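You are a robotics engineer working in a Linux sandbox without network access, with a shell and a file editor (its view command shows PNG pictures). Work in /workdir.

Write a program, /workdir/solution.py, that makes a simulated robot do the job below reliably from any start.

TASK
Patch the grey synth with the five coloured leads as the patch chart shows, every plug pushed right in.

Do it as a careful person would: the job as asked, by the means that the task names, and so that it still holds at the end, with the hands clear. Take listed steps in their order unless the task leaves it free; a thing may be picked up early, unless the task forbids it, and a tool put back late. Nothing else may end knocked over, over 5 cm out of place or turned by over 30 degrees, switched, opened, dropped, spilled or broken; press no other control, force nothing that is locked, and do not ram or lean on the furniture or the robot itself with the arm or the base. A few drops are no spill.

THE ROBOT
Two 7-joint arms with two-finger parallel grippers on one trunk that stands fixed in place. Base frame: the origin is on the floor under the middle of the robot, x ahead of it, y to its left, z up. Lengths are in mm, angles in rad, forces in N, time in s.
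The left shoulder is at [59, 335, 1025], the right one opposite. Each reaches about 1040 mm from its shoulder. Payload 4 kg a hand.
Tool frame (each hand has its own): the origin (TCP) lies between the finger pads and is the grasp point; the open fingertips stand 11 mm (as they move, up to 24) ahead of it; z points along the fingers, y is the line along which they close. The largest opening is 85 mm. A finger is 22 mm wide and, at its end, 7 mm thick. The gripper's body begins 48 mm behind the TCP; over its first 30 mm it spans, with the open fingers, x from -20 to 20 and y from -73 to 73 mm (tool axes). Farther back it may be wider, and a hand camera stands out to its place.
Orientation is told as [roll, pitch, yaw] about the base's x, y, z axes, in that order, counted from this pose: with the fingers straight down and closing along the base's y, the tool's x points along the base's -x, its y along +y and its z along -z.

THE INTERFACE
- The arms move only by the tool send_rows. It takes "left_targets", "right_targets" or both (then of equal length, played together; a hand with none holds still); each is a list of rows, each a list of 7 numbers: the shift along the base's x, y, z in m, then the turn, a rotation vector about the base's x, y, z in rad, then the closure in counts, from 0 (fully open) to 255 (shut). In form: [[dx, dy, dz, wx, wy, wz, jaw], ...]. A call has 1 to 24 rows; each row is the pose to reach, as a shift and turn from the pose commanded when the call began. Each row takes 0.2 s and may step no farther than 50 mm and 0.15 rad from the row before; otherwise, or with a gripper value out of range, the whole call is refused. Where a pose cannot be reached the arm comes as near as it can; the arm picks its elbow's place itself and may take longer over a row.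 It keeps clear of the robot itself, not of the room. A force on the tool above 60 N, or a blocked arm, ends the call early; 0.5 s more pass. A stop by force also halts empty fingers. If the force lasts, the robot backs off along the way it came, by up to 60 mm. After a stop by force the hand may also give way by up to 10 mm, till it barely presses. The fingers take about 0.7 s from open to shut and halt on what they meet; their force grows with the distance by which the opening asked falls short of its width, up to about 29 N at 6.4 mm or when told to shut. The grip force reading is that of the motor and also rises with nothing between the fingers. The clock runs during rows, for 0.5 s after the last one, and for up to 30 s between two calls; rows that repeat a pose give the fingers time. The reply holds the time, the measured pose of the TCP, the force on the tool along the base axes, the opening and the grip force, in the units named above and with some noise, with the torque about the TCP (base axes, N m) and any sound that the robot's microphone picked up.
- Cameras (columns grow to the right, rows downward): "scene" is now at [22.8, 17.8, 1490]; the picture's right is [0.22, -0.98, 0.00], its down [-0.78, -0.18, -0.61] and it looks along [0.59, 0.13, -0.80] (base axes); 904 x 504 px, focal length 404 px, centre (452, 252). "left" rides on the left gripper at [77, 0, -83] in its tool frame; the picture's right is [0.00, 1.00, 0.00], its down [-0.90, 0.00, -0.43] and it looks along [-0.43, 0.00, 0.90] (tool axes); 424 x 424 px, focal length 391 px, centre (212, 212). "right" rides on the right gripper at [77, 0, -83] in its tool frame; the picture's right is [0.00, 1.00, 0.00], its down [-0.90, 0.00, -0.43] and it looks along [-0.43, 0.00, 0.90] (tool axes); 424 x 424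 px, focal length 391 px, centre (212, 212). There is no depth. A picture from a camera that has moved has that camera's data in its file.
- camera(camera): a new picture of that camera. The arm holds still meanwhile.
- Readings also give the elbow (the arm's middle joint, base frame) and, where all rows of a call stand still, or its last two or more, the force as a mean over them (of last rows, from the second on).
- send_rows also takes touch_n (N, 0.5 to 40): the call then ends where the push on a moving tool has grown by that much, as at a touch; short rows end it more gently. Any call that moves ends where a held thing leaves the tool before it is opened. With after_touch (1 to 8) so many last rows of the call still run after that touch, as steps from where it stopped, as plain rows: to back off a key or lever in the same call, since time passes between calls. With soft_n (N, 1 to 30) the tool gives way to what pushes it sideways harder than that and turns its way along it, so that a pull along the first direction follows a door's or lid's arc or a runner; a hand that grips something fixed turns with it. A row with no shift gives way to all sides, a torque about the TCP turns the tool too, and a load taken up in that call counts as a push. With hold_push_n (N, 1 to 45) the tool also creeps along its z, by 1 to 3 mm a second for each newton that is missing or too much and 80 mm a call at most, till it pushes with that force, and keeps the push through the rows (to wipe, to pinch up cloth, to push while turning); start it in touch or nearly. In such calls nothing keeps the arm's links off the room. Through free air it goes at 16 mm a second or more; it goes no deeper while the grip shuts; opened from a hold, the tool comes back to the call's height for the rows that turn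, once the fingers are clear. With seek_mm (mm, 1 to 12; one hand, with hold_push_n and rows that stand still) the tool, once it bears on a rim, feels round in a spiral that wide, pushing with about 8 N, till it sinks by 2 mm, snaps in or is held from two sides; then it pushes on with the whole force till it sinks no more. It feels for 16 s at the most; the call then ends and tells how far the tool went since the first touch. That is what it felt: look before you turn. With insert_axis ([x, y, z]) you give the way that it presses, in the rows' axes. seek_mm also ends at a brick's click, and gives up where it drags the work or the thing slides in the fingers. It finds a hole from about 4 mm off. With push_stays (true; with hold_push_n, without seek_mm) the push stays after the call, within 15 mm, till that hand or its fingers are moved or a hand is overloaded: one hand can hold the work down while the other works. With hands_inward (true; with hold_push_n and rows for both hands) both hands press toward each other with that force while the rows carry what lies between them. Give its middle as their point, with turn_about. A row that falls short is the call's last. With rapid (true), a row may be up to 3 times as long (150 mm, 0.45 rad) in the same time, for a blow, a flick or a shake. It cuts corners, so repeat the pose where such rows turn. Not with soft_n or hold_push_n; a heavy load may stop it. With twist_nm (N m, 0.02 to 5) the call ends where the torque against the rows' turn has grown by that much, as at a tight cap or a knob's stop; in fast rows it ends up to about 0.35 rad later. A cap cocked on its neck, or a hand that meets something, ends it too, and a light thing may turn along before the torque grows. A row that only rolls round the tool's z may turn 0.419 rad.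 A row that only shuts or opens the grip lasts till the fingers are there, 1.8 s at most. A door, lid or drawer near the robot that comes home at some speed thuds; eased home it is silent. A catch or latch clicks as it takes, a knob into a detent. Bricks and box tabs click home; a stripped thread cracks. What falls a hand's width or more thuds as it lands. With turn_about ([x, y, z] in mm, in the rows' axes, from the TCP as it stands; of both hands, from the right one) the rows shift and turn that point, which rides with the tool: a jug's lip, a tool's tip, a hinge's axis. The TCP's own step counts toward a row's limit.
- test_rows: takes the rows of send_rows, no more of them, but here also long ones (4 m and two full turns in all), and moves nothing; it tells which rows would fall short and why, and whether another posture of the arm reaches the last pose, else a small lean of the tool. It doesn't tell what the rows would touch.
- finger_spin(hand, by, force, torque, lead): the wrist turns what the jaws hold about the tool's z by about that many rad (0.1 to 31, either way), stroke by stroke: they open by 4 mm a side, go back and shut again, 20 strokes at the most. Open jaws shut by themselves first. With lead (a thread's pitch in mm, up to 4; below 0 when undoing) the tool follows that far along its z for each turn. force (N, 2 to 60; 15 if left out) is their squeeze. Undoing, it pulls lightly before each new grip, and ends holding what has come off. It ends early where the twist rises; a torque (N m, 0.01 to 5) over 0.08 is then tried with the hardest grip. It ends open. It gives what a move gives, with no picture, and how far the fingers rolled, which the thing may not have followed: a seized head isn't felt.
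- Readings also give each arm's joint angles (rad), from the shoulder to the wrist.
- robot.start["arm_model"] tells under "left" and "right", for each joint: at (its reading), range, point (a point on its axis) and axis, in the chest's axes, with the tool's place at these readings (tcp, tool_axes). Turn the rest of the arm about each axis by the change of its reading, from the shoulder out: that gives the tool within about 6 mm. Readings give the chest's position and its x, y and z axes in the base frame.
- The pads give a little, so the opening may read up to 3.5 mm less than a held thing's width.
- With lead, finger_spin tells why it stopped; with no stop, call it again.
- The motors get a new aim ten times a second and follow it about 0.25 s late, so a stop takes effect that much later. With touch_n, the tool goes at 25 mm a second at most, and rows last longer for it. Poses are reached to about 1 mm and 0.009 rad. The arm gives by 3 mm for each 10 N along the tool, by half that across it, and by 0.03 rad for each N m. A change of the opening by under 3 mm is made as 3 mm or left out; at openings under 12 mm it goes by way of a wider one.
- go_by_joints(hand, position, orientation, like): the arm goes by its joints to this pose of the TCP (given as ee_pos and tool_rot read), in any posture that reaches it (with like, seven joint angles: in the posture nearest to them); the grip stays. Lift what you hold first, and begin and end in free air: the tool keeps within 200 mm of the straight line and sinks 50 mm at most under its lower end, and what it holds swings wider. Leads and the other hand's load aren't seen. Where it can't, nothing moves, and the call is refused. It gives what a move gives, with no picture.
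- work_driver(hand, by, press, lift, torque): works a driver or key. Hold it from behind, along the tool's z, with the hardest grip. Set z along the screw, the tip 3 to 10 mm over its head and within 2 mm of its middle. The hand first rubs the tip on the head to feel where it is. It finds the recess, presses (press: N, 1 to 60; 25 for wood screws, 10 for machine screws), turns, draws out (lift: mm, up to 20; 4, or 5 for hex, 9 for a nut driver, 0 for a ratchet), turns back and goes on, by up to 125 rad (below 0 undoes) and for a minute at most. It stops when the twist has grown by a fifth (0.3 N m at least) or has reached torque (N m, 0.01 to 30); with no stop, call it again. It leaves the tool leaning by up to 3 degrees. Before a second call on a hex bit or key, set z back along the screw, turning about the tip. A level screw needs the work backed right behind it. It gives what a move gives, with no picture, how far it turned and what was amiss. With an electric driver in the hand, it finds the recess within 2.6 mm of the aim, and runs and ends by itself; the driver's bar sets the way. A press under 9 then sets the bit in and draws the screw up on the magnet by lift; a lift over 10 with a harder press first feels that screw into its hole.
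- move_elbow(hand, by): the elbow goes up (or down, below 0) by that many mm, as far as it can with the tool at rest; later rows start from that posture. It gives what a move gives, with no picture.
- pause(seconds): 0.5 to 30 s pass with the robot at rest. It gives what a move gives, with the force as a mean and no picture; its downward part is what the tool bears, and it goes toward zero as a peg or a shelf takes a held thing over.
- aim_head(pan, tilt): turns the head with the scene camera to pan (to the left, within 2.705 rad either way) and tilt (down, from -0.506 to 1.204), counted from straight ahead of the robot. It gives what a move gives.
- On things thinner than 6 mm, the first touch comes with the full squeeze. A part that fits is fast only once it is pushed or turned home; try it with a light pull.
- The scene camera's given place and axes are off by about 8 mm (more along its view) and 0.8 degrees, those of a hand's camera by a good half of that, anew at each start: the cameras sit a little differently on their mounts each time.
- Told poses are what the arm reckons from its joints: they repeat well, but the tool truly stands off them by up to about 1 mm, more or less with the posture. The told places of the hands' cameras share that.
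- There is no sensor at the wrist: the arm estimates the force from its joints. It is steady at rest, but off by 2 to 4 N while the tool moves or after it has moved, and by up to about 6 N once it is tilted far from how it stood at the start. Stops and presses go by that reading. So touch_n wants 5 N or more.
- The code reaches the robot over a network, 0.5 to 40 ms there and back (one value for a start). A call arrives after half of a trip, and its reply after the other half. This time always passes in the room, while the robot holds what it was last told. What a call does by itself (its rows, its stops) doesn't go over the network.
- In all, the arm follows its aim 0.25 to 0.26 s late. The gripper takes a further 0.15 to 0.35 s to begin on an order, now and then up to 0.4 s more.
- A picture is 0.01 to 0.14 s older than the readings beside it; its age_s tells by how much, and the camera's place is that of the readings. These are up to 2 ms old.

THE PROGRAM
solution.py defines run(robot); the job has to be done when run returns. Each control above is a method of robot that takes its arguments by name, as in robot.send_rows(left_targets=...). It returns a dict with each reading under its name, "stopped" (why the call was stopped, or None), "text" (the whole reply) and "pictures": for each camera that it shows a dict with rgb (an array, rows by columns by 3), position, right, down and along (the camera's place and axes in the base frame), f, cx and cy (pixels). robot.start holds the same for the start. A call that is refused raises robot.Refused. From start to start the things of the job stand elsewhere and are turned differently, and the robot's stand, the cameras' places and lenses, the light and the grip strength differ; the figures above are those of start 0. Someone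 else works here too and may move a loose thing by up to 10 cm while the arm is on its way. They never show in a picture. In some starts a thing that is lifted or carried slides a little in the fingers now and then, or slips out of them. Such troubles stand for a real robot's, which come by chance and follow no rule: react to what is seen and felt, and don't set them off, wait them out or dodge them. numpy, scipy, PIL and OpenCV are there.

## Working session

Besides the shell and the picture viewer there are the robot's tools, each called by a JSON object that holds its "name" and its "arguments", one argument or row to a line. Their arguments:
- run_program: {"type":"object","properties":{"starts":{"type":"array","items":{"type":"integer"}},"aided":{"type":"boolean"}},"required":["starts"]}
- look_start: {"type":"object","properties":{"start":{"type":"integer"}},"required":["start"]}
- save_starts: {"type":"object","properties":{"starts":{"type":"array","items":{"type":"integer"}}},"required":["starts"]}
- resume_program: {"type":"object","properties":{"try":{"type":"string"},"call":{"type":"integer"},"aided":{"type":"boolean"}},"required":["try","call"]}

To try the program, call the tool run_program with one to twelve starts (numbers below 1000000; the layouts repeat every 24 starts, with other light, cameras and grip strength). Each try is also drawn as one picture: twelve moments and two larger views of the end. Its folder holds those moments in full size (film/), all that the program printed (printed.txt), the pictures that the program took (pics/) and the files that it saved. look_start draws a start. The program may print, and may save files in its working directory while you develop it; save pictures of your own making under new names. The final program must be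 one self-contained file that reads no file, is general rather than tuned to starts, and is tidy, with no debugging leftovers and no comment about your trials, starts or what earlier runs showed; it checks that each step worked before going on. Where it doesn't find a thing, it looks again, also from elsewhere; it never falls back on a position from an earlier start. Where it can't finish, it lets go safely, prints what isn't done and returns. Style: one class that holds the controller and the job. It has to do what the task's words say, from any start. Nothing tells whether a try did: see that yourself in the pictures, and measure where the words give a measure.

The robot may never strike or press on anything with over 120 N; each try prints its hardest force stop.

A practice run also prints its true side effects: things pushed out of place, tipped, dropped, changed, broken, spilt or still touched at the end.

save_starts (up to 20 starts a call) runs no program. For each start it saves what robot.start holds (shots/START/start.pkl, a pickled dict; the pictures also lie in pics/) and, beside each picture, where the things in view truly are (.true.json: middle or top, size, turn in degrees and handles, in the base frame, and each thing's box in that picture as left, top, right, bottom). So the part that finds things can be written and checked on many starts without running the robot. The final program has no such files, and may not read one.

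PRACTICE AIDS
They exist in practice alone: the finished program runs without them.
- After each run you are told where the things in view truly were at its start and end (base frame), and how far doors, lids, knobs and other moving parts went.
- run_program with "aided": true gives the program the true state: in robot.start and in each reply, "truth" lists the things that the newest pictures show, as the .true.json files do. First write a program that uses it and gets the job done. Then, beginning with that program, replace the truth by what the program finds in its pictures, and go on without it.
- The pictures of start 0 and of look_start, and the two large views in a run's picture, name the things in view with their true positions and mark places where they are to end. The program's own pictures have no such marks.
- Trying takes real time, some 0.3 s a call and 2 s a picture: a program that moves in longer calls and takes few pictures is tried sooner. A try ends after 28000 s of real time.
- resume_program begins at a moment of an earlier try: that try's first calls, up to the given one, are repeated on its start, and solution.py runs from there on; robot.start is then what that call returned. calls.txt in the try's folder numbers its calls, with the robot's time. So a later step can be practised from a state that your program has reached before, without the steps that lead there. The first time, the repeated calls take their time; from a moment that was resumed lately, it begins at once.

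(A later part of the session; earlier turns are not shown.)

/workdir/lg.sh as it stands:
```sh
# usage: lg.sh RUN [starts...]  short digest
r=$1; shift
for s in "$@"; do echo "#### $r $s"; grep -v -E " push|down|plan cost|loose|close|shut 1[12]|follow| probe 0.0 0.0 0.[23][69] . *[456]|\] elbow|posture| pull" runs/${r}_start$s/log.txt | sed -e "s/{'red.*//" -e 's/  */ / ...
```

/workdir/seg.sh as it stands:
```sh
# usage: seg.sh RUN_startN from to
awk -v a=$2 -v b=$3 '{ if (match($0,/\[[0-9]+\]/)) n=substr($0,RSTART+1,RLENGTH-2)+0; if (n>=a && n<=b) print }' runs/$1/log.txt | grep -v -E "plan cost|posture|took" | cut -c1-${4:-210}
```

View /workdir/v/a.png

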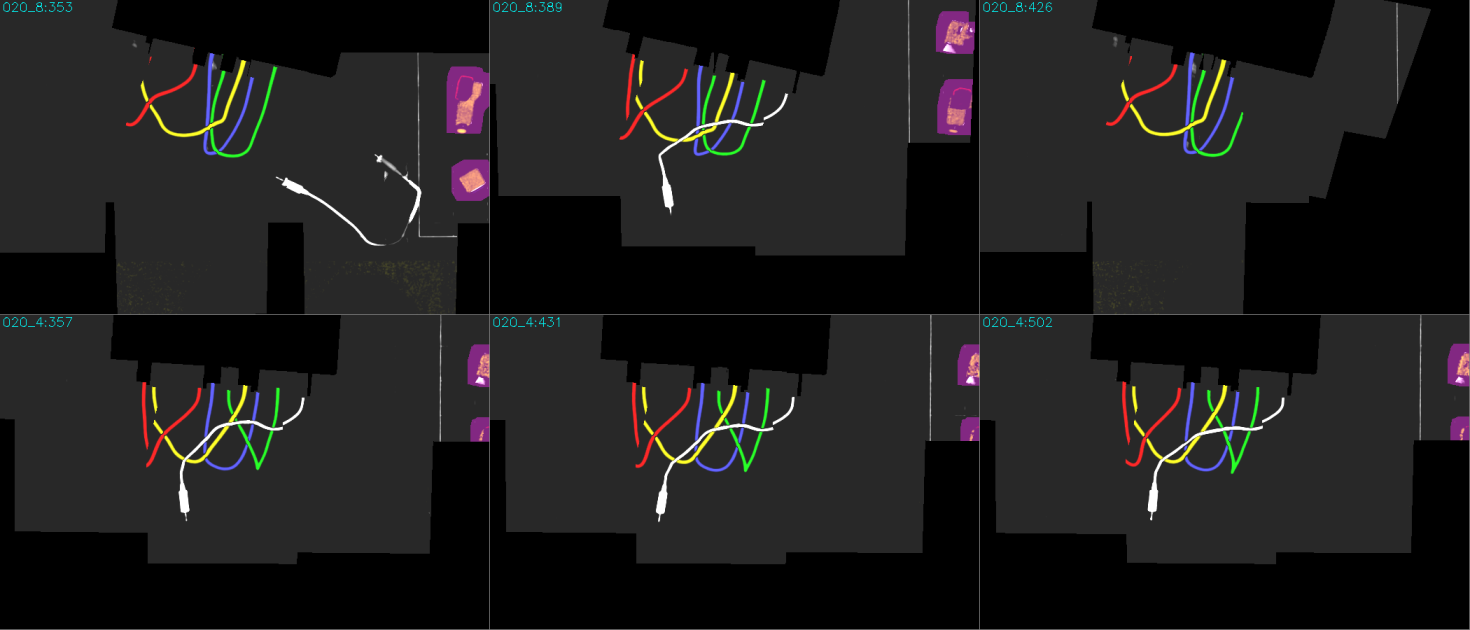

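```bash
cd /workdir && sed -i 's/|posture| pull"/|posture| pull|MISPRED|JOINTS OFF| probe 0.0 0.0 0.2[5-7] . *[456]"/' lg.sh && H=60 sh lg.sh 020 19 2 16 23 | cut -c1-130; sh seg.sh 020_start4 622 783 | grep -vE "posture|MISP|follow" | cut -c1-110 | head -60
```

```text
#### 020 19
[22] panel [600.79 102.3 -0.03] [-1.58 0.14 -3.2 0. -0.01 0.01] 43 wall 492 edge 339 
[30] == blue 3 (269, -62, -13) room 38 L[200. 105.]
[65] == blue 11 (161, 185, -89) room 21 
[96] == green 10 (-213, 24, -27) room 37 L[218. 105.]
[133] == green 5 (175, 188, -91) room 36 
[164] == yellow 4 (106, 49, 9) room 23 L[-105. 105.]
[198] == yellow 7 (-98, 186, 92) room 12 
[230] == red 9 (-137, 84, -19) room 35 L[-222. 105.]
[267] == red 0 (-181, 188, 95) room 100 
[297] == white lay []
[300] pinch at (6, 180, 14) (31, 203, 92)
[307] pinch 1.9
[307] lane [ -0. 150. 340.] [-260. 150. 14.]
[310] stalled [-1. 0.5 3.2] 0.4
 [311] ['heard: thud']
[321] == white 13 (16, 191, -83) room 49 L[-71. 105.]
[359] == white lay [13]
 [369] ['heard: pop']
[374] lane [ -0. 150. 340.] [-260. 150. 14.]
[390] inspect b3:-0.7 b11:-0.5 g10:-0.6 g5:-0.9 y4:-0.8 y7:-0.7 r9:-0.4 r0:-0.7
[397] == white 13 (-27, 216, -99) room 72 L[-71. 105.]
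[419] probe 0.0 0.0 0.26 [1.46 0.1 0.89] [-10.6 1.4 3.8] roll 0.0
[423] probe 0.0 2.0 0.26 [ 1.64 -1.46 1.76] [-8.8 0.5 3. ] roll 0.0
[428] probe -1.8 1.0 0.26 [ 1.68 -2.16 0.69] [-10. 1.5 2.7] roll 0.0
[433] probe 1.8 1.0 0.26 [1.74 0.78 0.82] [-11.2 4.1 2.7] roll 0.0
[438] probe -1.8 -1.0 0.26 [ 1.63 -2.16 -0.58] [-12.3 1.6 4.6] roll 0.0
[442] probe 1.8 -1.0 0.26 [ 1.69 1.14 -0.61] [-6.3 2.6 2.8] roll 0.0
[447] probe 0.0 -2.0 0.26 [ 1.77 -0.4 -0.93] [-8.4 1.8 2.3] roll 0.0
[452] probe -1.8 3.0 0.26 [ 1.43 -2.28 2.62] [-9.2 1.8 4. ] roll 0.0
[457] probe 1.8 3.0 0.26 [1.78 0.73 3.66] [-9.1 2. 3.3] roll 0.0
[462] probe 0.0 4.0 0.26 [ 1.74 -0.33 3.56] [-9.1 -0.2 1.8] roll 0.0
[467] probe -3.6 0.0 0.26 [ 1.65 -4.67 -0.58] [-10.4 2.3 3.5] roll 0.0
[472] probe 3.6 0.0 0.26 [1.79 3.7 0.06] [-6.8 2.6 3.3] roll 0.0
[477] probe -1.8 -3.0 0.26 [ 1.43 -2.58 -2.78] [-6.9 3.4 3.1] roll 0.0
[482] probe 1.8 -3.0 0.26 [ 1.41 1.55 -2.94] [-10. -0.2 2.9] roll 0.0
[487] probe -3.6 2.0 0.26 [ 1.65 -4.32 1.42] [-8. 3. 4.9] roll 0.0
[492] probe 3.6 2.0 0.26 [1.63 2.61 2.43] [-7.5 2.5 2.6] roll 0.0
[495] probe -3.6 -2.0 0.26 [ 1.46 -4.95 -2.15] [-10.7 4.9 3.7] roll 0.0
[500] probe 3.6 -2.0 0.26 [ 1.6 2.27 -1.18] [-9.5 2.4 4.4] roll 0.0
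[505] probe 0.0 -4.0 0.26 [ 1.57 -0.88 -3.57] [-7.6 1.2 1.3] roll 0.0
[510] probe -1.8 5.0 0.26 [ 1.68 -2.29 4.39] [-9.3 1.3 1.7] roll 0.0
[531] inspect b3:-0.8 b11:-0.8 g10:-0.8 g5:-1.0 y4:-1.1 y7:-0.5 r9:-0.5 r0:-0.5
[538] == white 13 (-46, 192, -94) room 20 L[-70. 105.]
[574] == white 6 (-21, 188, 116) room 31 
[607] inspect b3:-0.8 b11:-0.7 g10:-0.7 g5:-1.1 y4:-1.0 y7:-0.6 r9:-0.5 r0:-0.5 w13:-3.6 w6:2.9
[610] end 1214.3 real 1129 elbow -103 10
#### 020 2
[4] NOT ARRIVED [ 520. 200. 1010. -3.14 0. -0. ] [ 480.8 307.4 1015.4 -3.14 0. -0. ] [ 0.52 0.33 0.64 1.62 -0.2 1.26 -2.98] [183.9
[23] panel [693.72 59.81 0.25] [-3.41 -0.49 6.59 0.01 -0. 0.01] 41 wall 492 edge 394 
[30] == white 13 (-99, 88, -30) room 34 L[-11. 135.]
[51] probe 0.0 0.0 0.26 [ 0.7 0.94 -0.16] [-8.3 0.4 1.7] roll 0.0
[56] probe 0.0 2.0 0.26 [0.74 1.8 1.85] [-9.2 -0.1 1.2] roll 0.0
[61] probe -1.8 1.0 0.26 [ 4.77 -1.57 -0.6 ] [-5.8 0.5 -1.3] roll 0.0
[74] == white 6 (16, 213, 105) room 30 
[105] == green 5 (-248, -75, -10) room 36 L[-142. 75.]
[140] == green 10 (-107, 163, 83) room 31 
[158] probe 0.0 0.0 0.26 [ 3.98 -1.1 -0.77] [-5.4 0.2 1.5] roll 0.0
[170] == blue lay []
[172] pinch at (95, 193, -8) (92, 213, -2)
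[179] pinch 2.8
[179] lane [150. 150. 340.] [-110. 150. 14.]
[195] == blue 11 (68, 175, -77) room 31 L[-147. 105.]
[230] == blue 3 (-137, 165, 66) room 21 
[261] == yellow lay []
[263] pinch at (-76, 199, -32) (-86, 215, -32)
[270] pinch 2.8
[270] lane [120. 180. 340.] [-140. 180. 14.]
[275] stalled [ 1. -0.6 -0.2] 0.5
[286] == yellow lay []
[289] pinch at (-88, 209, -56) (-61, 191, -62)
[296] pinch 2.8
[296] lane [120. 180. 340.] [-140. 180. 14.]
[299] stalled [2. 1.5 1.3] 0.5
 [300] ['heard: thud, thud']
[309] == yellow lay []
[316] == yellow 4 (88, 161, -21) room 21 L[-151. 105.]
[350] == yellow 7 (-85, 173, 113) room 76 
[381] == red 9 (-152, 111, -25) room 37 L[-222. 75.]
[418] == red 0 (-196, 161, 83) room 100 
[450] inspect w13:-3.0 w6:3.2 g5:-1.1 g10:-0.9 b11:-0.8 b3:-1.0 y4:-1.2 y7:-0.6 r9:-0.8 r0:-1.1
[453] end 964.8 real 826 elbow -88 10
#### 020 16
[4] NOT ARRIVED [ 520. 200. 1010. -3.14 -0. -0. ] [ 495.5 314.4 1044.3 -3.14 0. -0. ] [ 0.43 0.33 0.56 1.5 -0.18 1.35 -3. ] [190.0
[31] panel [611.23 143.36 0.03] [-2.3 3.25 0.75 -0. 0. 0. ] 41 wall 491 edge 339 
[38] == white 13 (48, 82, -4) room 38 L[-70. 105.]
[73] == white 6 (-42, 186, 96) room 64 
[103] == green 10 (-231, -64, -20) room 35 L[203. 105.]
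[140] == green 5 (175, 184, -95) room 59 
[168] == blue 11 (219, 85, 32) room 28 L[242. 105.]
[208] == blue 3 (213, 182, -92) room 84 
[240] == yellow 7 (200, -12, 30) room 35 L[89. 105.]
[277] == yellow 4 (74, 183, -95) room 35 
[309] == red 9 (-67, 77, -30) room 20 L[-223. 105.]
 [321] stopped in row 6 (left hand): TOUCH
[321] NOT ARRIVED [ 510.89 194.26 1090. 0. 0. 0.5 ] [548.21 196.37 884.91 -0.37 0. 0.32] [ 0.49 0.37 0.35 2. -0.38 0.5 0.49] [198.
[321] stalled [ 1.2 -1.6 -1.5] 11.9
[333] == red 9 (-64, 72, -26) room 26 L[-223. 105.]
 [345] stopped in row 6 (left hand): TOUCH
[345] NOT ARRIVED [ 510.93 192.82 1090. 0. 0. 0.5 ] [553.18 193.39 886.3 -0.33 0. 0.33] [ 0.52 0.38 0.36 1.98 -0.37 0.5 0.43] [199
[345] stalled [ 2.9 -1.9 -3.7] 11.9
[357] == red lay []
[359] pinch at (-98, 182, -20) (-93, 164, -14)
[366] pinch 2.9
[366] lane [ 60. 150. 340.] [320. 150. 14.]
[381] == red 9 (248, 98, 62) room 80 L[-223. 105.]
[423] == red 0 (-216, 177, 102) room 100 
[457] inspect w13:-0.5 w6:4.5 g10:-0.4 g5:-0.9 b11:-0.6 b3:-0.8 y7:0.5 y4:-0.3 r9:-0.5 r0:-0.3
[460] end 946.1 real 852 elbow -74 10
#### 020 23
[21] panel [710.16 281.47 -0.31] [-1.84 -0.97 -1.84 -0.01 0.02 -0. ] 43 wall 595 edge 392 
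[28] == green 5 (-114, 194, -6) room 34 L[-128. 105.]
[63] == green 10 (-87, 196, 94) room 35 
[93] == blue 11 (293, 78, 16) room 38 L[-147. 105.]
[129] == blue 3 (-117, 187, 88) room 66 
[159] == yellow 4 (160, 76, 6) room 32 L[-150. 105.]
[194] == yellow 7 (-111, 190, 92) room 60 
[211] unsettled [ 0.81 1.14 0.78 0. 0. -0. ]
[226] inspect g5:-1.5 g10:-0.4 b11:-0.1 b3:-0.8 y4:-0.6
[233] == yellow 7 (-111, 194, 95) room 59 
[260] == red lay []
[262] pinch at (-39, 196, -7) (-41, 214, -7)
[269] pinch 2.9
[269] lane [ 90. 120. 340.] [350. 120. 14.]
[283] == white lay []
[286] pinch at (122, 221, 35) (130, 238, 29)
[293] pinch 2.9
[293] lane [ 30. 150. 340.] [290. 150. 14.]
[308] == red 9 (296, 89, 75) room 52 L[-163. 75.]
[345] == red 0 (-231, 98, 66) room 100 
[374] == white 13 (191, 111, 62) room 52 L[-70. 105.]
[409] == white 6 (-49, 184, 104) room 33 
[442] inspect g5:-0.5 g10:-0.7 b11:-0.6 b3:-1.2 y4:-1.0 y7:-0.7 r9:-1.0 r0:-1.1 w13:-3.6 w6:2.6
[445] end 959.7 real 868 elbow -129 10
[622] loose W(-32, 182, 65)
[622] == white 6 (-32, 182, 65) room 26 landing None
[624] close [((-32, 181, 69), 1.0, 35)] 1
[627] down [ 0.44  0.18  0.26  0.   -0.    0.01] [-1.5  1.7  3.3]
[629] shut 12.0
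[636]  probe 0.0 0.0 0.27 [ 2.17  0.28 -1.05] [-8.4  2.   0.7] roll 0.0
[639]  probe 0.0 2.0 0.27 [ 3.13 -0.21  3.29] [-7.4  1.3  3.7] roll 0.0
[644]  probe -1.8 1.0 0.27 [ 2.22 -1.49  0.89] [-9.9  1.7  2.7] roll 0.0
[647]  probe 1.8 1.0 0.27 [2.02 1.77 1.12] [-6.6  0.5  2.6] roll 0.0
[651]  probe -1.8 -1.0 0.27 [ 2.42 -1.36 -1.04] [-5.   0.1  1.6] roll 0.0
[656]  probe 1.8 -1.0 0.27 [ 2.19  2.16 -1.51] [-7.3  1.7  1.2] roll 0.0
[661]  probe 0.0 -2.0 0.27 [ 2.12 -0.27 -2.01] [-6.8  0.7  4.4] roll 0.0
[666]  probe -1.8 3.0 0.27 [ 4.1  -0.51  4.56] [-5.3 -1.2  2.5] roll 0.0
[667]  push 12 [ 4.77 -0.43  4.22] [-12.3   1.8   4.2] 
[678]    unsettled [ 1.16 -0.66  1.1  -0.    0.    0.  ]
[694] inspect b3:-1.0 b11:-0.6 g10:-0.8 g5:-1.2 y4:-0.8 y7:-0.3 r9:-0.8 r0:-0.8 w13:-0.4
[701] loose W(-31, 185, 62)
[701] == white 6 (-31, 185, 62) room 26 landing None
[703] close [((-30, 183, 66), 1.0, 38)] 1
[708] down [ 0.27  0.24  0.16  0.    0.   -0.  ] [-1.   0.6  3. ]
[710] shut 11.5
[719]  probe 0.0 0.0 0.26 [ 2.19 -0.24  1.76] [-7.9 -1.1  4.6] roll 0.0
[724]  probe 0.0 2.0 0.26 [ 2.91 -0.32  2.63] [-8.8  4.2  3.9] roll 0.0
[729]  probe -1.8 1.0 0.26 [ 2.48 -2.4   1.06] [-7.4  1.5  2.2] roll 0.0
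[732]  probe 1.8 1.0 0.26 [2.39 2.09 1.36] [-6.7  1.5  1.5] roll 0.0
[737]  probe -1.8 -1.0 0.26 [ 2.42 -1.93 -0.31] [-6.6  2.   2. ] roll 0.0
[742]  probe 1.8 -1.0 0.26 [ 2.65  1.78 -0.97] [-5.3  0.7  2.2] roll 0.0
[747]  probe 0.0 -2.0 0.26 [ 2.88 -0.18 -0.91] [-7.8  0.8  2.1] roll 0.0
[752]  probe -1.8 3.0 0.26 [ 4.31 -0.59  4.63] [-3.6 -0.5  1.9] roll 0.0
[753]  push 12 [ 5.12 -0.61  4.12] [-12.2   1.9   4.4] 
[765]  probe 0.0 0.0 0.52 [ 5.62 -0.52  0.27] [-2.7 -0.9 -1.6] roll 0.0
[766]  push 12 [ 9.6  -0.54  0.09] [-5.3 -0.1 -0.9] 
[767]  push 19 [10.24 -0.28 -0.05] [-16.4   2.    2.1] 
[768]  push 19 [15.5  -0.81 -0.01] [-5.8  0.2 -0.9] SNAP
[780] inspect b3:-0.9 b11:-0.6 g10:-0.7 g5:-1.3 y4:-0.7 y7:-0.5 r9:-0.9 r0:-0.9 w13:-3.3 w6:1.8
[783] end 1660.3 real 1454 elbow -119 10
```

```bash
cd /workdir && wc -l src/*.py && cat src/a_head.py src/b_move.py
```

```text
  226 src/a_head.py
  144 src/b_move.py
  209 src/c_see.py
   90 src/d_map.py
  181 src/e_plan.py
  311 src/f_act.py
   53 src/z_dbg.py
 1214 total
"""Patches the synth as its chart shows, one plug at a time, with the left hand.

Lengths are in mm, angles in rad. A hand pose is [x, y, z, yaw, roll, tilt]: the camera side of the
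hand faces the heading yaw, the fingers point ahead by tilt, and the hand leans to its right by roll.
Places at the synth are (u, d, h): right of the panel's middle, in front of it and over the table.
"""
from contextlib import suppress
from functools import cache
from itertools import permutations
from types import SimpleNamespace

import cv2
import numpy as np
from scipy import ndimage
from scipy.optimize import least_squares
from scipy.spatial.transform import Rotation

TABLE = 730.0
UP = np.array([0.0, 0.0, 1.0])

# The hand, in its tool frame.
TCP = np.zeros(3)
LENS = np.array([77.0, 0.0, -83.0])
FINGER_REACH, FINGER_HALF_WIDTH = 23.5, 11.0
FINGERTIP = np.array([0.0, 0.0, FINGER_REACH])
OPEN, FOR_PLUG, FOR_CORD, SHUT = 0, 196, 214, 255
# Cross-sections (z, x from, x to, half-width in y) of the nearly shut hand and wrist, and of the camera.
HAND_SECTIONS = ((23, -11, 11, 18), (0, -13, 13, 25), (-26, -16, 16, 41), (-62, -16, 16, 64), (-90, -36, 36, 46),
                 (-140, -42, 42, 42), (-160, -48, 80, 50), (-360, -48, 48, 55))
CAMERA_SECTIONS = ((-72, 55, 102, 24), (-115, 55, 112, 24))
# Ways to take a plug, the best first: the hand's tilt, and how far ahead of the plug's middle the fingers reach.
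GRIPS = ((0.26, 9.0), (0.26, 4.0), (0.39, 5.0), (0.52, 6.0))
CORD_GRIPS = ((0.0, 11.0), (0.26, 16.0))
LEAN = np.radians(30)

# The left arm: how near and far its wrist can be from the shoulder, and the room that its elbow needs.
SHOULDER, WRIST = np.array([59.0, 335.0, 1025.0]), np.array([0.0, 0.0, -309.0])
WRIST_RANGE, ELBOW_RADIUS, HEAD_ROOM = (260.0, 712.0), 75.0, 170.0
AMPLE, MM_A_RAD = 65.0, 200.0     # a posture's margin that is enough, and what a joint's angle counts for in it
HOME, HOME_POSTURE = np.array([520.0, 200.0, 1010.0, 0.0, 0.0, 0.15]), np.array([0.3, 0.3, 0.0, 1.7, 0.0, 1.0, -0.3])

# The synth. Jacks 0 to 6 are the upper row and 7 to 13 the lower one, each from the left.
SYNTH_HALF_WIDTH, SYNTH_DEPTH, SYNTH_HEIGHT = 158.0, 99.0, 100.0
JACKS = np.array([(-123.5 + 38 * k + 19 * row, 0, 72.5 - 35 * row) for row in (0, 1) for k in range(7)])

# The chart draws the panel enlarged on a leaning card, its upper jacks at this height.
CHART_SCALE, CHART_LEAN, CHART_HEIGHT = 1.3, np.radians(30), 125.0

# A plug, along its axis from its middle.
PIN_TIP, BARREL_FRONT, BARREL_BACK, BOOT_END = 27.0, 13.0, -17.0, -27.0
PLUG_RADIUS, PIN_LENGTH = 6.0, PIN_TIP - BARREL_FRONT

# A lead that is held by one plug: the height at which it hangs free, and where the tip of the other one then is.
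HANG_HEIGHT, HANG_TILT = 360.0, 0.5
HANGS_BEHIND, HANGS_BELOW = 85.0, 315.0
LEASH = 225.0           # how far from the cord's end at a jack its other end may be laid

CARRY_HEIGHT = 95.0
SNAG_FORCE = 8.0
PUSH_FORCE = 24.0       # more would shift the synth
SAG = 1.2               # how far the pin's tip dips under a light push
# Where the pin feels for a jack (right, up), and the dips that a plug may have in the fingers.
PROBES = sorted(((1.8 * column, 2.0 * row + column % 2) for column in range(-2, 3) for row in range(-2, 3)),
                key=lambda offset: np.hypot(offset[0], offset[1] - 0.4))[:20]
DIPS = (0.0, 0.13, -0.1, 0.26)
PUSH_STEP = 2.5
ROOM = 18.0             # free space that the fingers need beside a plug's axis
ROUNDS = 45
# Where the table is mapped from: how far to either side, in front of the panel and up.
SURVEYS = ((190, 90, 370), (270, 190, 370), (260, 10, 330), (110, 130, 280))

# Hue, its tolerance and the saturation of the coloured leads.
HUES = {'red': (2, 14, 0.66), 'yellow': (46, 11, 0.72), 'green': (130, 35, 0.44), 'blue': (219, 20, 0.60)}
COLOURS = (*HUES, 'white')


def ahead(yaw):
    return np.array([np.cos(yaw), np.sin(yaw), 0.0])


def hand_axes(yaw, roll, tilt):
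    return Rotation.from_euler('ZXY', [yaw, roll, -tilt]).as_matrix() * [1, -1, -1]


def nearest_turn(angle, reference=-0.4):
    """The same direction as angle, within half a turn of reference, by default the way the arm reaches out."""
    return reference + (angle - reference + np.pi) % (2 * np.pi) - np.pi


def shifted(pose, point):
    """A hand's pose, told for another point of its tool frame."""
    return np.r_[pose[:3] + hand_axes(*pose[3:]) @ point, pose[3:]]


def tool_frames(poses, point=TCP, step=45.0):
    """The tool's places and axes, a row apart, that take a point of it through the poses."""
    poses = np.array(poses, float)
    path = [poses[0]]
    for stop in poses[1:]:
        turn = np.abs(stop[3:] - path[-1][3:]).sum()
        way = np.linalg.norm(stop[:3] - path[-1][:3]) + turn * np.linalg.norm(point)
        path += list(np.linspace(path[-1], stop, 2 + int(max(way / step, turn / 0.14)))[1:])
    return [(pose[:3] - hand_axes(*pose[3:]) @ point, hand_axes(*pose[3:])) for pose in path]


def grid(*ranges):
    """All combinations of the given values, one to a row."""
    return np.stack(np.meshgrid(*ranges, indexing='ij'), -1).reshape(-1, len(ranges)).astype(float)


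def span(half, step):
    return np.arange(-half, half + step / 2, step)


def placed(points, poses):
    """Points (ahead, left, ...) of a thing at each of its poses (x, y, yaw): poses by points by coordinates."""
    points, poses = np.asarray(points, float), np.atleast_2d(poses)
    cos, sin = np.cos(poses[:, 2:3]), np.sin(poses[:, 2:3])
    result = np.repeat(points[None], len(poses), 0)
    result[..., 0] = poses[:, 0:1] + cos * points[:, 0] - sin * points[:, 1]
    result[..., 1] = poses[:, 1:2] + sin * points[:, 0] + cos * points[:, 1]
    return result


def relative(points, pose):
    """How far ahead and to the left of a pose (x, y, yaw) the points are."""
    return placed(points[:, :2] - pose[:2], [0, 0, -pose[2]])[0].T


def polyline(*corners, step=4.0):
    return np.concatenate([np.linspace(a, b, 2 + int(np.linalg.norm(np.subtract(b, a)) / step))
                           for a, b in zip(corners, corners[1:])])


def heading(offsets):
    return np.arctan2(offsets[..., 1], offsets[..., 0])


def hand_outline():
    """Points along the edges of the hand, in its tool frame."""
    return np.concatenate([polyline(*[(section[x], y * section[3], section[0]) for section in sections], step=12)
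                           for sections in (HAND_SECTIONS, CAMERA_SECTIONS) for x in (1, 2) for y in (-1, 0, 1)])


@cache
def lean_for(jack, filled):
    """The roll with which the hand passes the plugs in the filled jacks round a jack; None if there is none."""
    u, _, h = (JACKS[list(filled - {jack})] - JACKS[jack]).T
    z, _, _, half_width = np.transpose(HAND_SECTIONS)
    for lean in (0, LEAN, -LEAN):
        aside, up = u * np.cos(lean) - h * np.sin(lean), u * np.sin(lean) + h * np.cos(lean)
        if (np.abs(aside) > PLUG_RADIUS + np.interp(up, FINGER_REACH - 2 - z, half_width, left=-np.inf)).all():
            return lean
    return None


def camera_pose(x, y, z, yaw, tilt):
    """The hand's pose that has its camera at a place."""
    return shifted(np.array([x, y, z, yaw, 0, tilt]), -LENS)


def table_grasp(pose, tilt, front):
    """The hand's pose with its fingertips just over the table, reaching to front ahead of a pose (x, y, yaw)."""
    low = FINGER_REACH * np.cos(tilt) + FINGER_HALF_WIDTH * np.sin(tilt)
    fore = FINGER_REACH * np.sin(tilt) + FINGER_HALF_WIDTH * np.cos(tilt)
    return np.r_[np.r_[pose[:2], TABLE + low + 0.8] + ahead(pose[2]) * (front - fore), nearest_turn(pose[2]), 0, tilt]


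def held(pose, grasp):
    """A plug at a pose (x, y, yaw) on the table as a grasp holds it: its tip in the tool frame and the hand's tilt."""
    tip = np.r_[pose[:2], TABLE + PLUG_RADIUS] + PIN_TIP * ahead(grasp[3])
    return SimpleNamespace(tip=(tip - grasp[:3]) @ hand_axes(*grasp[3:]) * [1, 0, 1], tilt=grasp[5])


def tip_in(grip):
    """Where in the tool frame a grip holds the tip of a plug."""
    return held(np.zeros(3), table_grasp(np.zeros(3), *grip)).tip


def sample(image, pixels):
    """The image's values at pixels (..., column and row); zero outside it."""
    return ndimage.map_coordinates(image, np.moveaxis(pixels[..., ::-1], -1, 0), order=1)


def tints(rgb):
    """For each coloured lead, how well each pixel fits its colour, from 0 to 1; then hue and saturation."""
    hue, saturation, value = cv2.split(cv2.cvtColor(rgb / np.float32(255), cv2.COLOR_RGB2HSV))
    saturation = saturation * value / (value + 0.05)
    fits = {}
    for colour, (middle, tolerance, full) in HUES.items():
        off = np.abs((hue - middle + 180) % 360 - 180)
        fits[colour] = np.clip((saturation / full - 0.2) / 0.65, 0, 1) * np.clip(3 - 2.5 * off / tolerance, 0, 1)
    return fits, hue, saturation


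def bright_strips(light, tinted, known):
    """How much each pixel of a map looks like part of a bright thing that is no wider than a plug, from 0 to 1."""
    light = cv2.GaussianBlur(light, (0, 0), 0.8)
    usual = ndimage.percentile_filter(np.where(known, light, np.median(light[known]))[2::5, 2::5], 70, 11)
    bare = np.where(cv2.dilate(tinted, np.ones((5, 5))) < 0.4, light, cv2.resize(usual, light.shape[::-1]))
    ground = cv2.morphologyEx(np.where(known, bare, np.float32(255)), cv2.MORPH_OPEN,
                              cv2.getStructuringElement(cv2.MORPH_ELLIPSE, (17, 17)))
    return np.clip((light / (ground + 1) - 1.14) / 0.26, 0, 1)


class Patcher:
    def __init__(self, robot):
        self.robot = robot
        self.state = robot.start
        self.jaw = OPEN
        self.mount = np.zeros(6)      # how the hand camera truly sits: shift and turn in its own axes
        self.panel = None             # x, y and yaw of the foot of the panel's middle
        self.sightings = []           # (view, jack, pixel)
        self.chart = None             # x, y and yaw of the drawing on the chart
        self.patch = {}               # colour: its two jacks
        self.filled = {}              # jack: colour
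        self.checked = True           # whether the synth and its plugs are known to be as noted
        self.popped = False           # whether a plug was heard coming out since they were looked at
        self.wall = SHOULDER[1] + 120     # the y of the wall on the left; taken as close till it is seen
        self.edge = None              # the x of the table's front edge
        self.offsets = [SAG / 2 * UP]     # from jacks as seen to where the pin was best aimed
        self.map = None
        self.attempts = []            # (colour, place) of each plug or cord that has been tried for
        self.setbacks = dict.fromkeys(COLOURS, 0)     # how often each lead had to be laid out or was not found
        self.outline = hand_outline()

    # ------------------------------------------------------------------ moving

    def tool(self, hand='left'):
        """The measured place and axes of a tool."""
        turn = Rotation.from_euler('xyz', self.state[hand + '_tool_rot']).as_matrix()
        return np.array(self.state[hand + '_ee_pos'], float), turn * [-1, 1, -1]

    def pose(self, point=TCP):
        """The left hand's pose, told for a point of its tool frame."""
        place, axes = self.tool()
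        yaw, roll, pitch = Rotation.from_matrix(axes * [1, -1, -1]).as_euler('ZXY')
        return np.r_[place + axes @ point, nearest_turn(yaw), roll, -pitch]

    def send(self, rows, **options):
        self.state = self.robot.send_rows(left_targets=[[*map(float, row), self.jaw] for row in rows], **options)
        self.popped |= self.heard('pop')

    def heard(self, sound):
        return any(line.startswith('heard') and sound in line for line in self.state['text'].splitlines())

    def travel(self, *stops, point=TCP, step=45.0, rest=1, **options):
        """Takes a point of the tool through the poses given. Tells whether it arrived."""
        frames = tool_frames([self.pose(point), *stops], point, step)
        frames += frames[-1:] * rest
        while len(frames) > 1:
            if len(self.safe_part(frames[:21])) < len(frames[:21]):
                self.state = self.robot.move_elbow(hand='left', by=150)
            (place, axes), *following = self.safe_part(frames[:21])
            if not following:
                return False
            self.send([np.r_[(p - place) / 1000, Rotation.from_matrix(a @ axes.T).as_rotvec()] for p, a in following],
                      **options)
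            if self.state['stopped'] or np.linalg.norm(self.tool()[0] - following[-1][0]) > 12:
                return False
            frames = frames[len(following):]
        miss = self.pose(point) - stops[-1]
        return np.linalg.norm(miss[:3]) < 4 and np.linalg.norm(miss[3:]) < 0.04

    def settle(self, pose, point=TCP):
        """Takes out what little is left between the measured pose and the one wanted. Tells whether it is little."""
        for _ in range(2):
            miss = self.pose(point) - pose
            if np.linalg.norm(miss[:3]) > 3:
                return False
            if np.linalg.norm(miss[:3]) > 0.4 or np.linalg.norm(miss[3:]) > 0.006:
                self.travel(pose, point=point, step=5)
        return np.linalg.norm((self.pose(point) - pose)[:3]) < 1.5

    def nudge(self, shift, step=2.5, rest=2):
        """Shifts the commanded pose, which differs from the measured one while the hand pushes."""
        count = 1 + int(np.linalg.norm(shift) / step)
        self.send([np.r_[np.asarray(shift) * min(k / count, 1) / 1000, 0, 0, 0] for k in range(1, count + rest + 1)])

    def set_jaw(self, jaw):
        self.jaw = jaw
        self.send([np.zeros(6)] * 2)
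        return self.state['left_grip_width']

    def force(self):
        return np.array(self.state['left_wrist_force'], float)

    def posture(self):
        return np.array([self.state['left_joint angles']], float)

    def arm(self, postures):
        """For each row of joint angles: the joints' places and axes, and the tool's place and axes."""
        model = self.robot.start['arm_model']['left']
        turn = np.tile(np.transpose(self.state['chest axes']), (len(postures), 1, 1))
        shift, joints, spins = self.state['chest position'], [], []
        for point, axis, angles in zip(model['point'], model['axis'], (postures - model['at']).T):
            joints.append(turn @ point + shift)
            spins.append(turn @ axis)
            turn = Rotation.from_rotvec(spins[-1] * angles[:, None]).as_matrix() @ turn
            shift = joints[-1] - turn @ point
        tool = turn @ np.transpose(model['tool_axes'])
        return np.stack(joints, 1), np.stack(spins, 1), turn @ model['tcp'] + shift, tool

    def foresee(self, postures, frames):
        """What becomes of each posture at each of the tool frames, which the arm follows by the least joint motion."""
        course = []
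        for place, axes in frames:
            for _ in range(2):
                joints, spins, tcp, tool = self.arm(postures)
                effects = np.concatenate([np.cross(spins, tcp[:, None] - joints) / 1000, spins], 2)
                miss = np.c_[(place - tcp) / 1000, Rotation.from_matrix(axes @ tool.transpose(0, 2, 1)).as_rotvec()]
                damped = effects.transpose(0, 2, 1) @ effects + 2e-4 * np.eye(6)
                postures = postures + (effects @ np.linalg.solve(damped, miss[..., None]))[..., 0]
            course.append(postures)
        return np.array(course)

    def margins(self, postures):
        """How far each posture keeps the elbow from the wall and the head, and the joints from their ends."""
        low, high = np.transpose(self.robot.start['arm_model']['left']['range'])
        x, y, _ = self.arm(postures.reshape(-1, 7))[0][:, 3].T.reshape(3, *postures.shape[:-1])
        return np.minimum.reduce([self.wall - ELBOW_RADIUS - y, np.hypot(x, y) - HEAD_ROOM,
                                  MM_A_RAD * np.minimum(postures - low, high - postures).min(-1)])

    def safe_part(self, frames):
        """The first tool frames, as far as the arm keeps its margins."""
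        margins = self.margins(self.foresee(self.posture(), frames))[:, 0]
        return frames[:np.cumprod(margins > min(margins[0] - 2, 0)).sum()]

    def ease(self, postures, frames):
        """The least margin of each posture along the frames; also from a straight wrist, where it would flip."""
        course = self.foresee(postures, frames)
        return np.minimum(self.margins(course), MM_A_RAD * np.abs(course[..., 5])).min(0)

    def best_posture(self, pose, *then):
        """Of the postures at a pose that the arm can swing to, the best for the poses to follow, and its ease."""
        guesses = HOME_POSTURE + np.outer(span(1.8, 0.15), [0.7, 0, 1, 0, -0.3, 0, 0])
        postures = self.foresee(guesses, tool_frames([HOME] * 3 + [pose] * 3))[-1]
        flipped = postures * [1, 1, 1, 1, 1, -1, 1] + np.pi * np.array([0, 0, 0, 0, 1, 0, 1])
        postures = nearest_turn(np.r_[postures, flipped], 0)
        swings = np.linspace(self.posture(), postures, 12)[1:]
        _, _, places, axes = self.arm(swings.reshape(-1, 7))
        hands = (places[:, None] + self.outline[::4] @ axes.transpose(0, 2, 1)).reshape(*swings.shape[:2], -1, 3)
        free = (hands[..., 1] < self.wall - 4) & (hands[..., 2] > min(TABLE + 115, pose[2] - 45))
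        scores = np.minimum(self.ease(postures, tool_frames([pose, *then])), AMPLE) - 4 * np.abs(postures[:, 4])
        scores[~free.all((0, 2)) | (self.margins(swings).min(0) < min(self.margins(self.posture())[0], 0))] = -np.inf
        return postures[scores.argmax()], scores.max()

    def fly(self, pose, *then):
        """Takes the empty hand to a pose, if need be in a new posture that suits the poses to follow."""
        as_it_is = self.ease(self.posture(), tool_frames([self.pose(), pose, *then]))[0]
        if as_it_is < AMPLE - 15:
            posture, score = self.best_posture(pose, *then)
            self.note('   posture', round(as_it_is), '->', round(max(score, -999)), posture)
            if score > as_it_is:
                turn = Rotation.from_matrix(hand_axes(*pose[3:]) * [-1, 1, -1]).as_euler('xyz')
                with suppress(self.robot.Refused):
                    self.state = self.robot.go_by_joints(hand='left', position=pose[:3].tolist(),
                                                         orientation=turn.tolist(), like=posture.tolist())
        return self.travel(pose, rest=3)

    def clear_the_stage(self):
        """Parks the right hand and takes the left one home, where its camera is on the far side."""
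        shift = (np.array([380, -400, 1120]) - self.tool('right')[0]) / 1000
        count = 1 + int(np.linalg.norm(shift) / 0.045)
        self.state = self.robot.send_rows(
            right_targets=[[*map(float, shift * k / count), 0, 0, 0, OPEN] for k in range(1, count + 1)])
        self.travel(np.r_[HOME[:3], self.pose()[3:]])
        turn = Rotation.from_matrix(hand_axes(*HOME[3:]) * [-1, 1, -1]).as_euler('xyz')
        self.state = self.robot.go_by_joints(hand='left', position=HOME[:3].tolist(), orientation=turn.tolist(),
                                             like=HOME_POSTURE.tolist())
```

```bash
cd /workdir && cat src/e_plan.py
```

```text
    # ------------------------------------------------------------------ choosing what to do

    def reaches(self, pose, point=TCP):
        """Whether the arm can put a point of the tool at a pose, and keep off the wall."""
        axes = hand_axes(*pose[3:])
        place = pose[:3] - axes @ point
        return (WRIST_RANGE[0] < np.linalg.norm(place + axes @ WRIST - SHOULDER) < WRIST_RANGE[1] and abs(pose[3]) < 2.3
                and (place + self.outline @ axes.T)[:, 1].max() < self.wall - 6)

    def collides(self, pose):
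        """Whether a hand pose is out of reach or meets something."""
        points = pose[:3] + self.outline @ hand_axes(*pose[3:]).T
        u, d, h = self.local(points).T
        hit = (np.abs(u) < SYNTH_HALF_WIDTH + 4) & (d < 5) & (d > -SYNTH_DEPTH - 4) & (h < SYNTH_HEIGHT + 4)
        for jack in self.filled:
            hit |= (np.abs(u - JACKS[jack, 0]) < 12) & (d > 0) & (d < 42) & (h < JACKS[jack, 2] + 9)
        hit |= (h < 85) & (self.read_map(self.map.layers['foreign'], points) > 0.5)
        return hit.any() or not self.reaches(pose)

    def grasp_for(self, pose, grips=GRIPS):
        """The first of the grips that the hand can take at a pose (x, y, yaw); None if it can take none."""
        return next((grasp for grip in grips if not self.collides(grasp := table_grasp(pose, *grip))), None)

    @staticmethod
    def clearance(pose, points, own=False, front=15):
        """The distance from the axis of a plug at that pose, up to front, to the nearest of the points on a lead."""
        along, aside = relative(points, pose)
        distance = np.hypot(along - np.clip(along, -10, front), aside)
        itself = (np.abs(aside) < 4) & (along > 10) & (along < PIN_TIP + 4)
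        if own:
            itself |= (along < BARREL_FRONT + 4) & (np.abs(aside) < 9.5 + 0.6 * np.maximum(-20 - along, 0))
        return distance[~itself].min(initial=100)

    def room_at(self, plug, colours=COLOURS, front=15):
        return min(self.clearance(plug.pose, self.mapped_points(colour), colour == plug.colour, front)
                   for colour in colours)

    def failures(self, colour, pose):
        """How often a lead has been tried for at that place."""
        return sum(other == colour and np.linalg.norm(place[:2] - pose[:2]) < 12 for other, place in self.attempts)

    def empty_jacks(self, colour):
        return [jack for jack in self.patch[colour] if jack not in self.filled]

    def on_table(self, u, d, turn=0.0):
        """The pose (x, y, yaw) at a place by the synth, turned to the left from facing it."""
        return np.r_[self.at([u, d, 0])[:2], self.panel[2] + turn]

    def facing(self, u, d, h, tilt=HANG_TILT):
        """The hand's pose at a place by the synth, facing it."""
        return np.r_[self.at([u, d, h]), self.panel[2], 0, tilt]

    def loop_shape(self, colour):
        """Points below a lead once it has both its plugs in."""
        left, right = np.sort(JACKS[list(self.patch[colour]), 0])
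        middle, half = (left + right) / 2, max(16, 0.27 * (right - left))
        depth = 166 - 0.0015 * (right - left) ** 2
        corners = ((left, 0), (left, 45), (middle - half, depth - 35), (middle, depth),
                   (middle + half, depth - 35), (right, 45), (right, 0))
        return polyline(*[self.on_table(*corner)[:2] for corner in corners])

    def unfit(self, colour, pose):
        """The cost of laying a plug at a pose (x, y, yaw), whatever other leads lie there."""
        if self.grasp_for(pose, GRIPS[:1]) is None or pose[0] < self.edge + 55:
            return 2.0
        unseen = not np.isfinite(self.read_map(self.map.slant, placed(grid((-20, 20), (-20, 20)), pose))).all()
        return 0.3 * unseen + 0.4 * self.failures(colour, pose) + max(0, abs(self.local([*pose[:2], 0])[0]) - 220) / 100

    def landings(self, colour, jack):
        """Ways to lay down a hanging lead's far plug as the other goes to a jack: the plug's pose, its cost, the path."""
        home, across = JACKS[jack, 0], JACKS[sum(self.patch[colour]) - jack, 0] - JACKS[jack, 0]
        for side, apart, d in grid((-1, 1), range(110, 201, 15), range(130, 221, 30)):
            u = home + side * (apart + 24)
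            over = d - HANGS_BEHIND
            path = [self.facing(u, over, HANG_HEIGHT), self.facing(u - side * 10, over, HANGS_BELOW - 12),
                    self.facing((u + home) / 2 - side * 10, (over + 50) / 2, HANGS_BELOW - 90)]
            pose = self.on_table(home + side * apart, d, -side * np.arctan2(apart, 180 - d))
            if np.hypot(apart + BOOT_END, d - 40) < LEASH and self.reaches(path[0], tip_in(GRIPS[0])):
                kink = max(0, -side * across - 40) / 150      # a cord that is taken back across stays by the panel
                yield pose, self.unfit(colour, pose) + kink + (abs(apart - 170) + abs(d - 190)) / 600, path

    def grips_at(self, jack, filled):
        """The grips with which the arm can push a plug into a jack between the filled ones."""
        lean = lean_for(jack, frozenset(filled))
        place = self.at(JACKS[jack] - [0, PIN_LENGTH + 6, 0])
        return [grip for grip in GRIPS
                if lean is not None and self.reaches(np.r_[place, self.panel[2], lean, grip[0]], tip_in(grip))]

    def ready_plugs(self, colour, grips=GRIPS, beside=COLOURS):
        """The loose plugs of a lead that the hand can take from between the leads named, the freest first.

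        A plug that was draped lies on top of the other leads, so that they may pass under its pin.
        """
        front, needed = (0, ROOM - 6) if len(self.empty_jacks(colour)) == 1 else (15, ROOM - 3)
        plugs = [plug for plug in self.loose_plugs(colour) if self.grasp_for(plug.pose, grips) is not None
                 and self.failures(colour, plug.pose) < 2 and self.room_at(plug, beside, front) > needed]
        return sorted(plugs, key=lambda plug: self.failures(colour, plug.pose) - min(self.room_at(plug), 30) / 20
                      + 0.5 * self.grasp_for(plug.pose, grips)[5])

    def plan(self, colours):
        """Of the loose leads, the one to take now, its first jack and the path that lays down its other plug.

        That begins the order in which plugs are least likely to lie under or beside other leads.
        """
        def risk(room, doubt):
            return 1 / (1 + np.exp((room - ROOM) / doubt))

        def risks(colour, poses, doubt):
            """Poses by leads by (as it lies, once it is patched): the risk that it is in the fingers' way."""
            table = np.reshape([[(risk(self.clearance(pose, lying[other], other == colour), doubt),
                                  risk(self.clearance(pose, loops[other]), doubt + 4)) for other in COLOURS]
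                                for pose in poses], (-1, len(COLOURS), 2))
            return table * [1, 0.9]
        lying, loops = ({colour: shape(colour) for colour in COLOURS} for shape in (self.mapped_points, self.loop_shape))
        taking = {colour: risks(colour, [plug.pose for plug in self.ready_plugs(colour, beside=[colour])], 2) for colour in colours}
        laying = {}
        for colour in colours:
            for jack in self.patch[colour]:
                ways = list(self.landings(colour, jack))
                table = risks(colour, [way[0] for way in ways], 7)
                table[:, COLOURS.index(colour)] = 0
                laying[jack] = table, np.array([way[1] for way in ways]), [way[2] for way in ways]

        @cache
        def awkward(jack, filled):
            return min((0.1 * bool(lean_for(jack, filled)) + tilt / 2 for tilt, _ in self.grips_at(jack, filled)),
                       default=np.inf)

        @cache
        def best(left):
            done = [int(colour in colours and colour not in left) for colour in COLOURS]
            filled = frozenset(self.filled).union(*(self.patch[colour] for colour in colours if colour not in left))
            options = []
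            for colour in left:
                freeing = taking[colour][:, range(len(COLOURS)), done].max(1).min(initial=1)
                cost = freeing * (0.3 + 0.08 * len(left)) + 0.15 * len(left) * self.setbacks[colour]
                cost += best(tuple(other for other in left if other != colour))[0]
                for first, second in permutations(self.patch[colour]):
                    table, costs, paths = laying[first]
                    costs = costs + table[:, range(len(COLOURS)), done].max(1)
                    if paths:
                        reaching = awkward(first, filled) + awkward(second, filled | {first})
                        options.append((cost + reaching + costs.min(), (colour, first, paths[costs.argmin()])))
            return min(options, key=lambda option: option[0], default=(np.inf if left else 0, None))
        cost, step = best(tuple(colours))
        self.note('plan cost', round(cost, 2))
        if cost == np.inf:
            raise RuntimeError('the hand cannot get at all the jacks')
        return step

    def pinch_for(self, colour, near=None):
        """The grasp on a lead's cord where the fingers have the most room; None if they have none."""
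        points = np.concatenate([self.mapped_points(other) for other in COLOURS])
        options = []
        for piece in self.cord_pieces(colour):
            along, aside = relative(points, piece)
            beside = np.abs(aside) > 4 + along ** 2 / 60
            room = np.hypot(np.maximum(np.abs(along) - 4, 0), aside)[beside].min(initial=25)
            for pose in (piece, piece + np.pi * UP):
                grasp = self.grasp_for(pose, CORD_GRIPS)
                if (grasp is not None and room > 13 and pose[0] > self.edge + 15
                        and (near is None or np.linalg.norm((grasp - near)[:2]) < 40)):
                    cost = self.failures(colour, grasp) - room / 12 + grasp[5] + 0.2 * abs(grasp[3])
                    options.append((cost + abs(self.local([*pose[:2], 0])[1] - 200) / 300, grasp))
        return min(options, key=lambda option: option[0], default=(0, None))[1]

    def lane_for(self, colour, tilt):
        """The path that lays a hanging lead across the table where its plugs are most likely to lie free."""
        points = np.concatenate([self.mapped_points(other) for other in COLOURS if other != colour])
        options = []
        for side, u, d in grid((-1, 1), range(-300, 301, 30), range(90, 211, 30)):
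            path = [self.facing(u, d, HANG_HEIGHT - 20), self.facing(u - side * 260, d, 14, tilt)]
            if self.reaches(path[0], FINGERTIP) and not self.collides(path[1] + np.r_[FINGERTIP, 0, 0, 0]):
                spots = [self.on_table(u - side * back, d + leg, -side * np.pi / 2)
                         for leg in (55, -55) for back in (65, 115, 165)]
                costs = [min(self.unfit(colour, spot), 1) + (self.clearance(spot, points) < ROOM + 8)
                         + 5 * (spot[0] < self.edge + 45) for spot in spots]
                crowded = self.clearance(path[1][[0, 1, 3]], points) < ROOM + 15
                options.append((np.dot(costs, [1, 1, 1, 0.5, 0.5, 0.5]) + 1.5 * crowded + abs(u - side * 130) / 500, path))
        return min(options, key=lambda option: option[0])[1]
```

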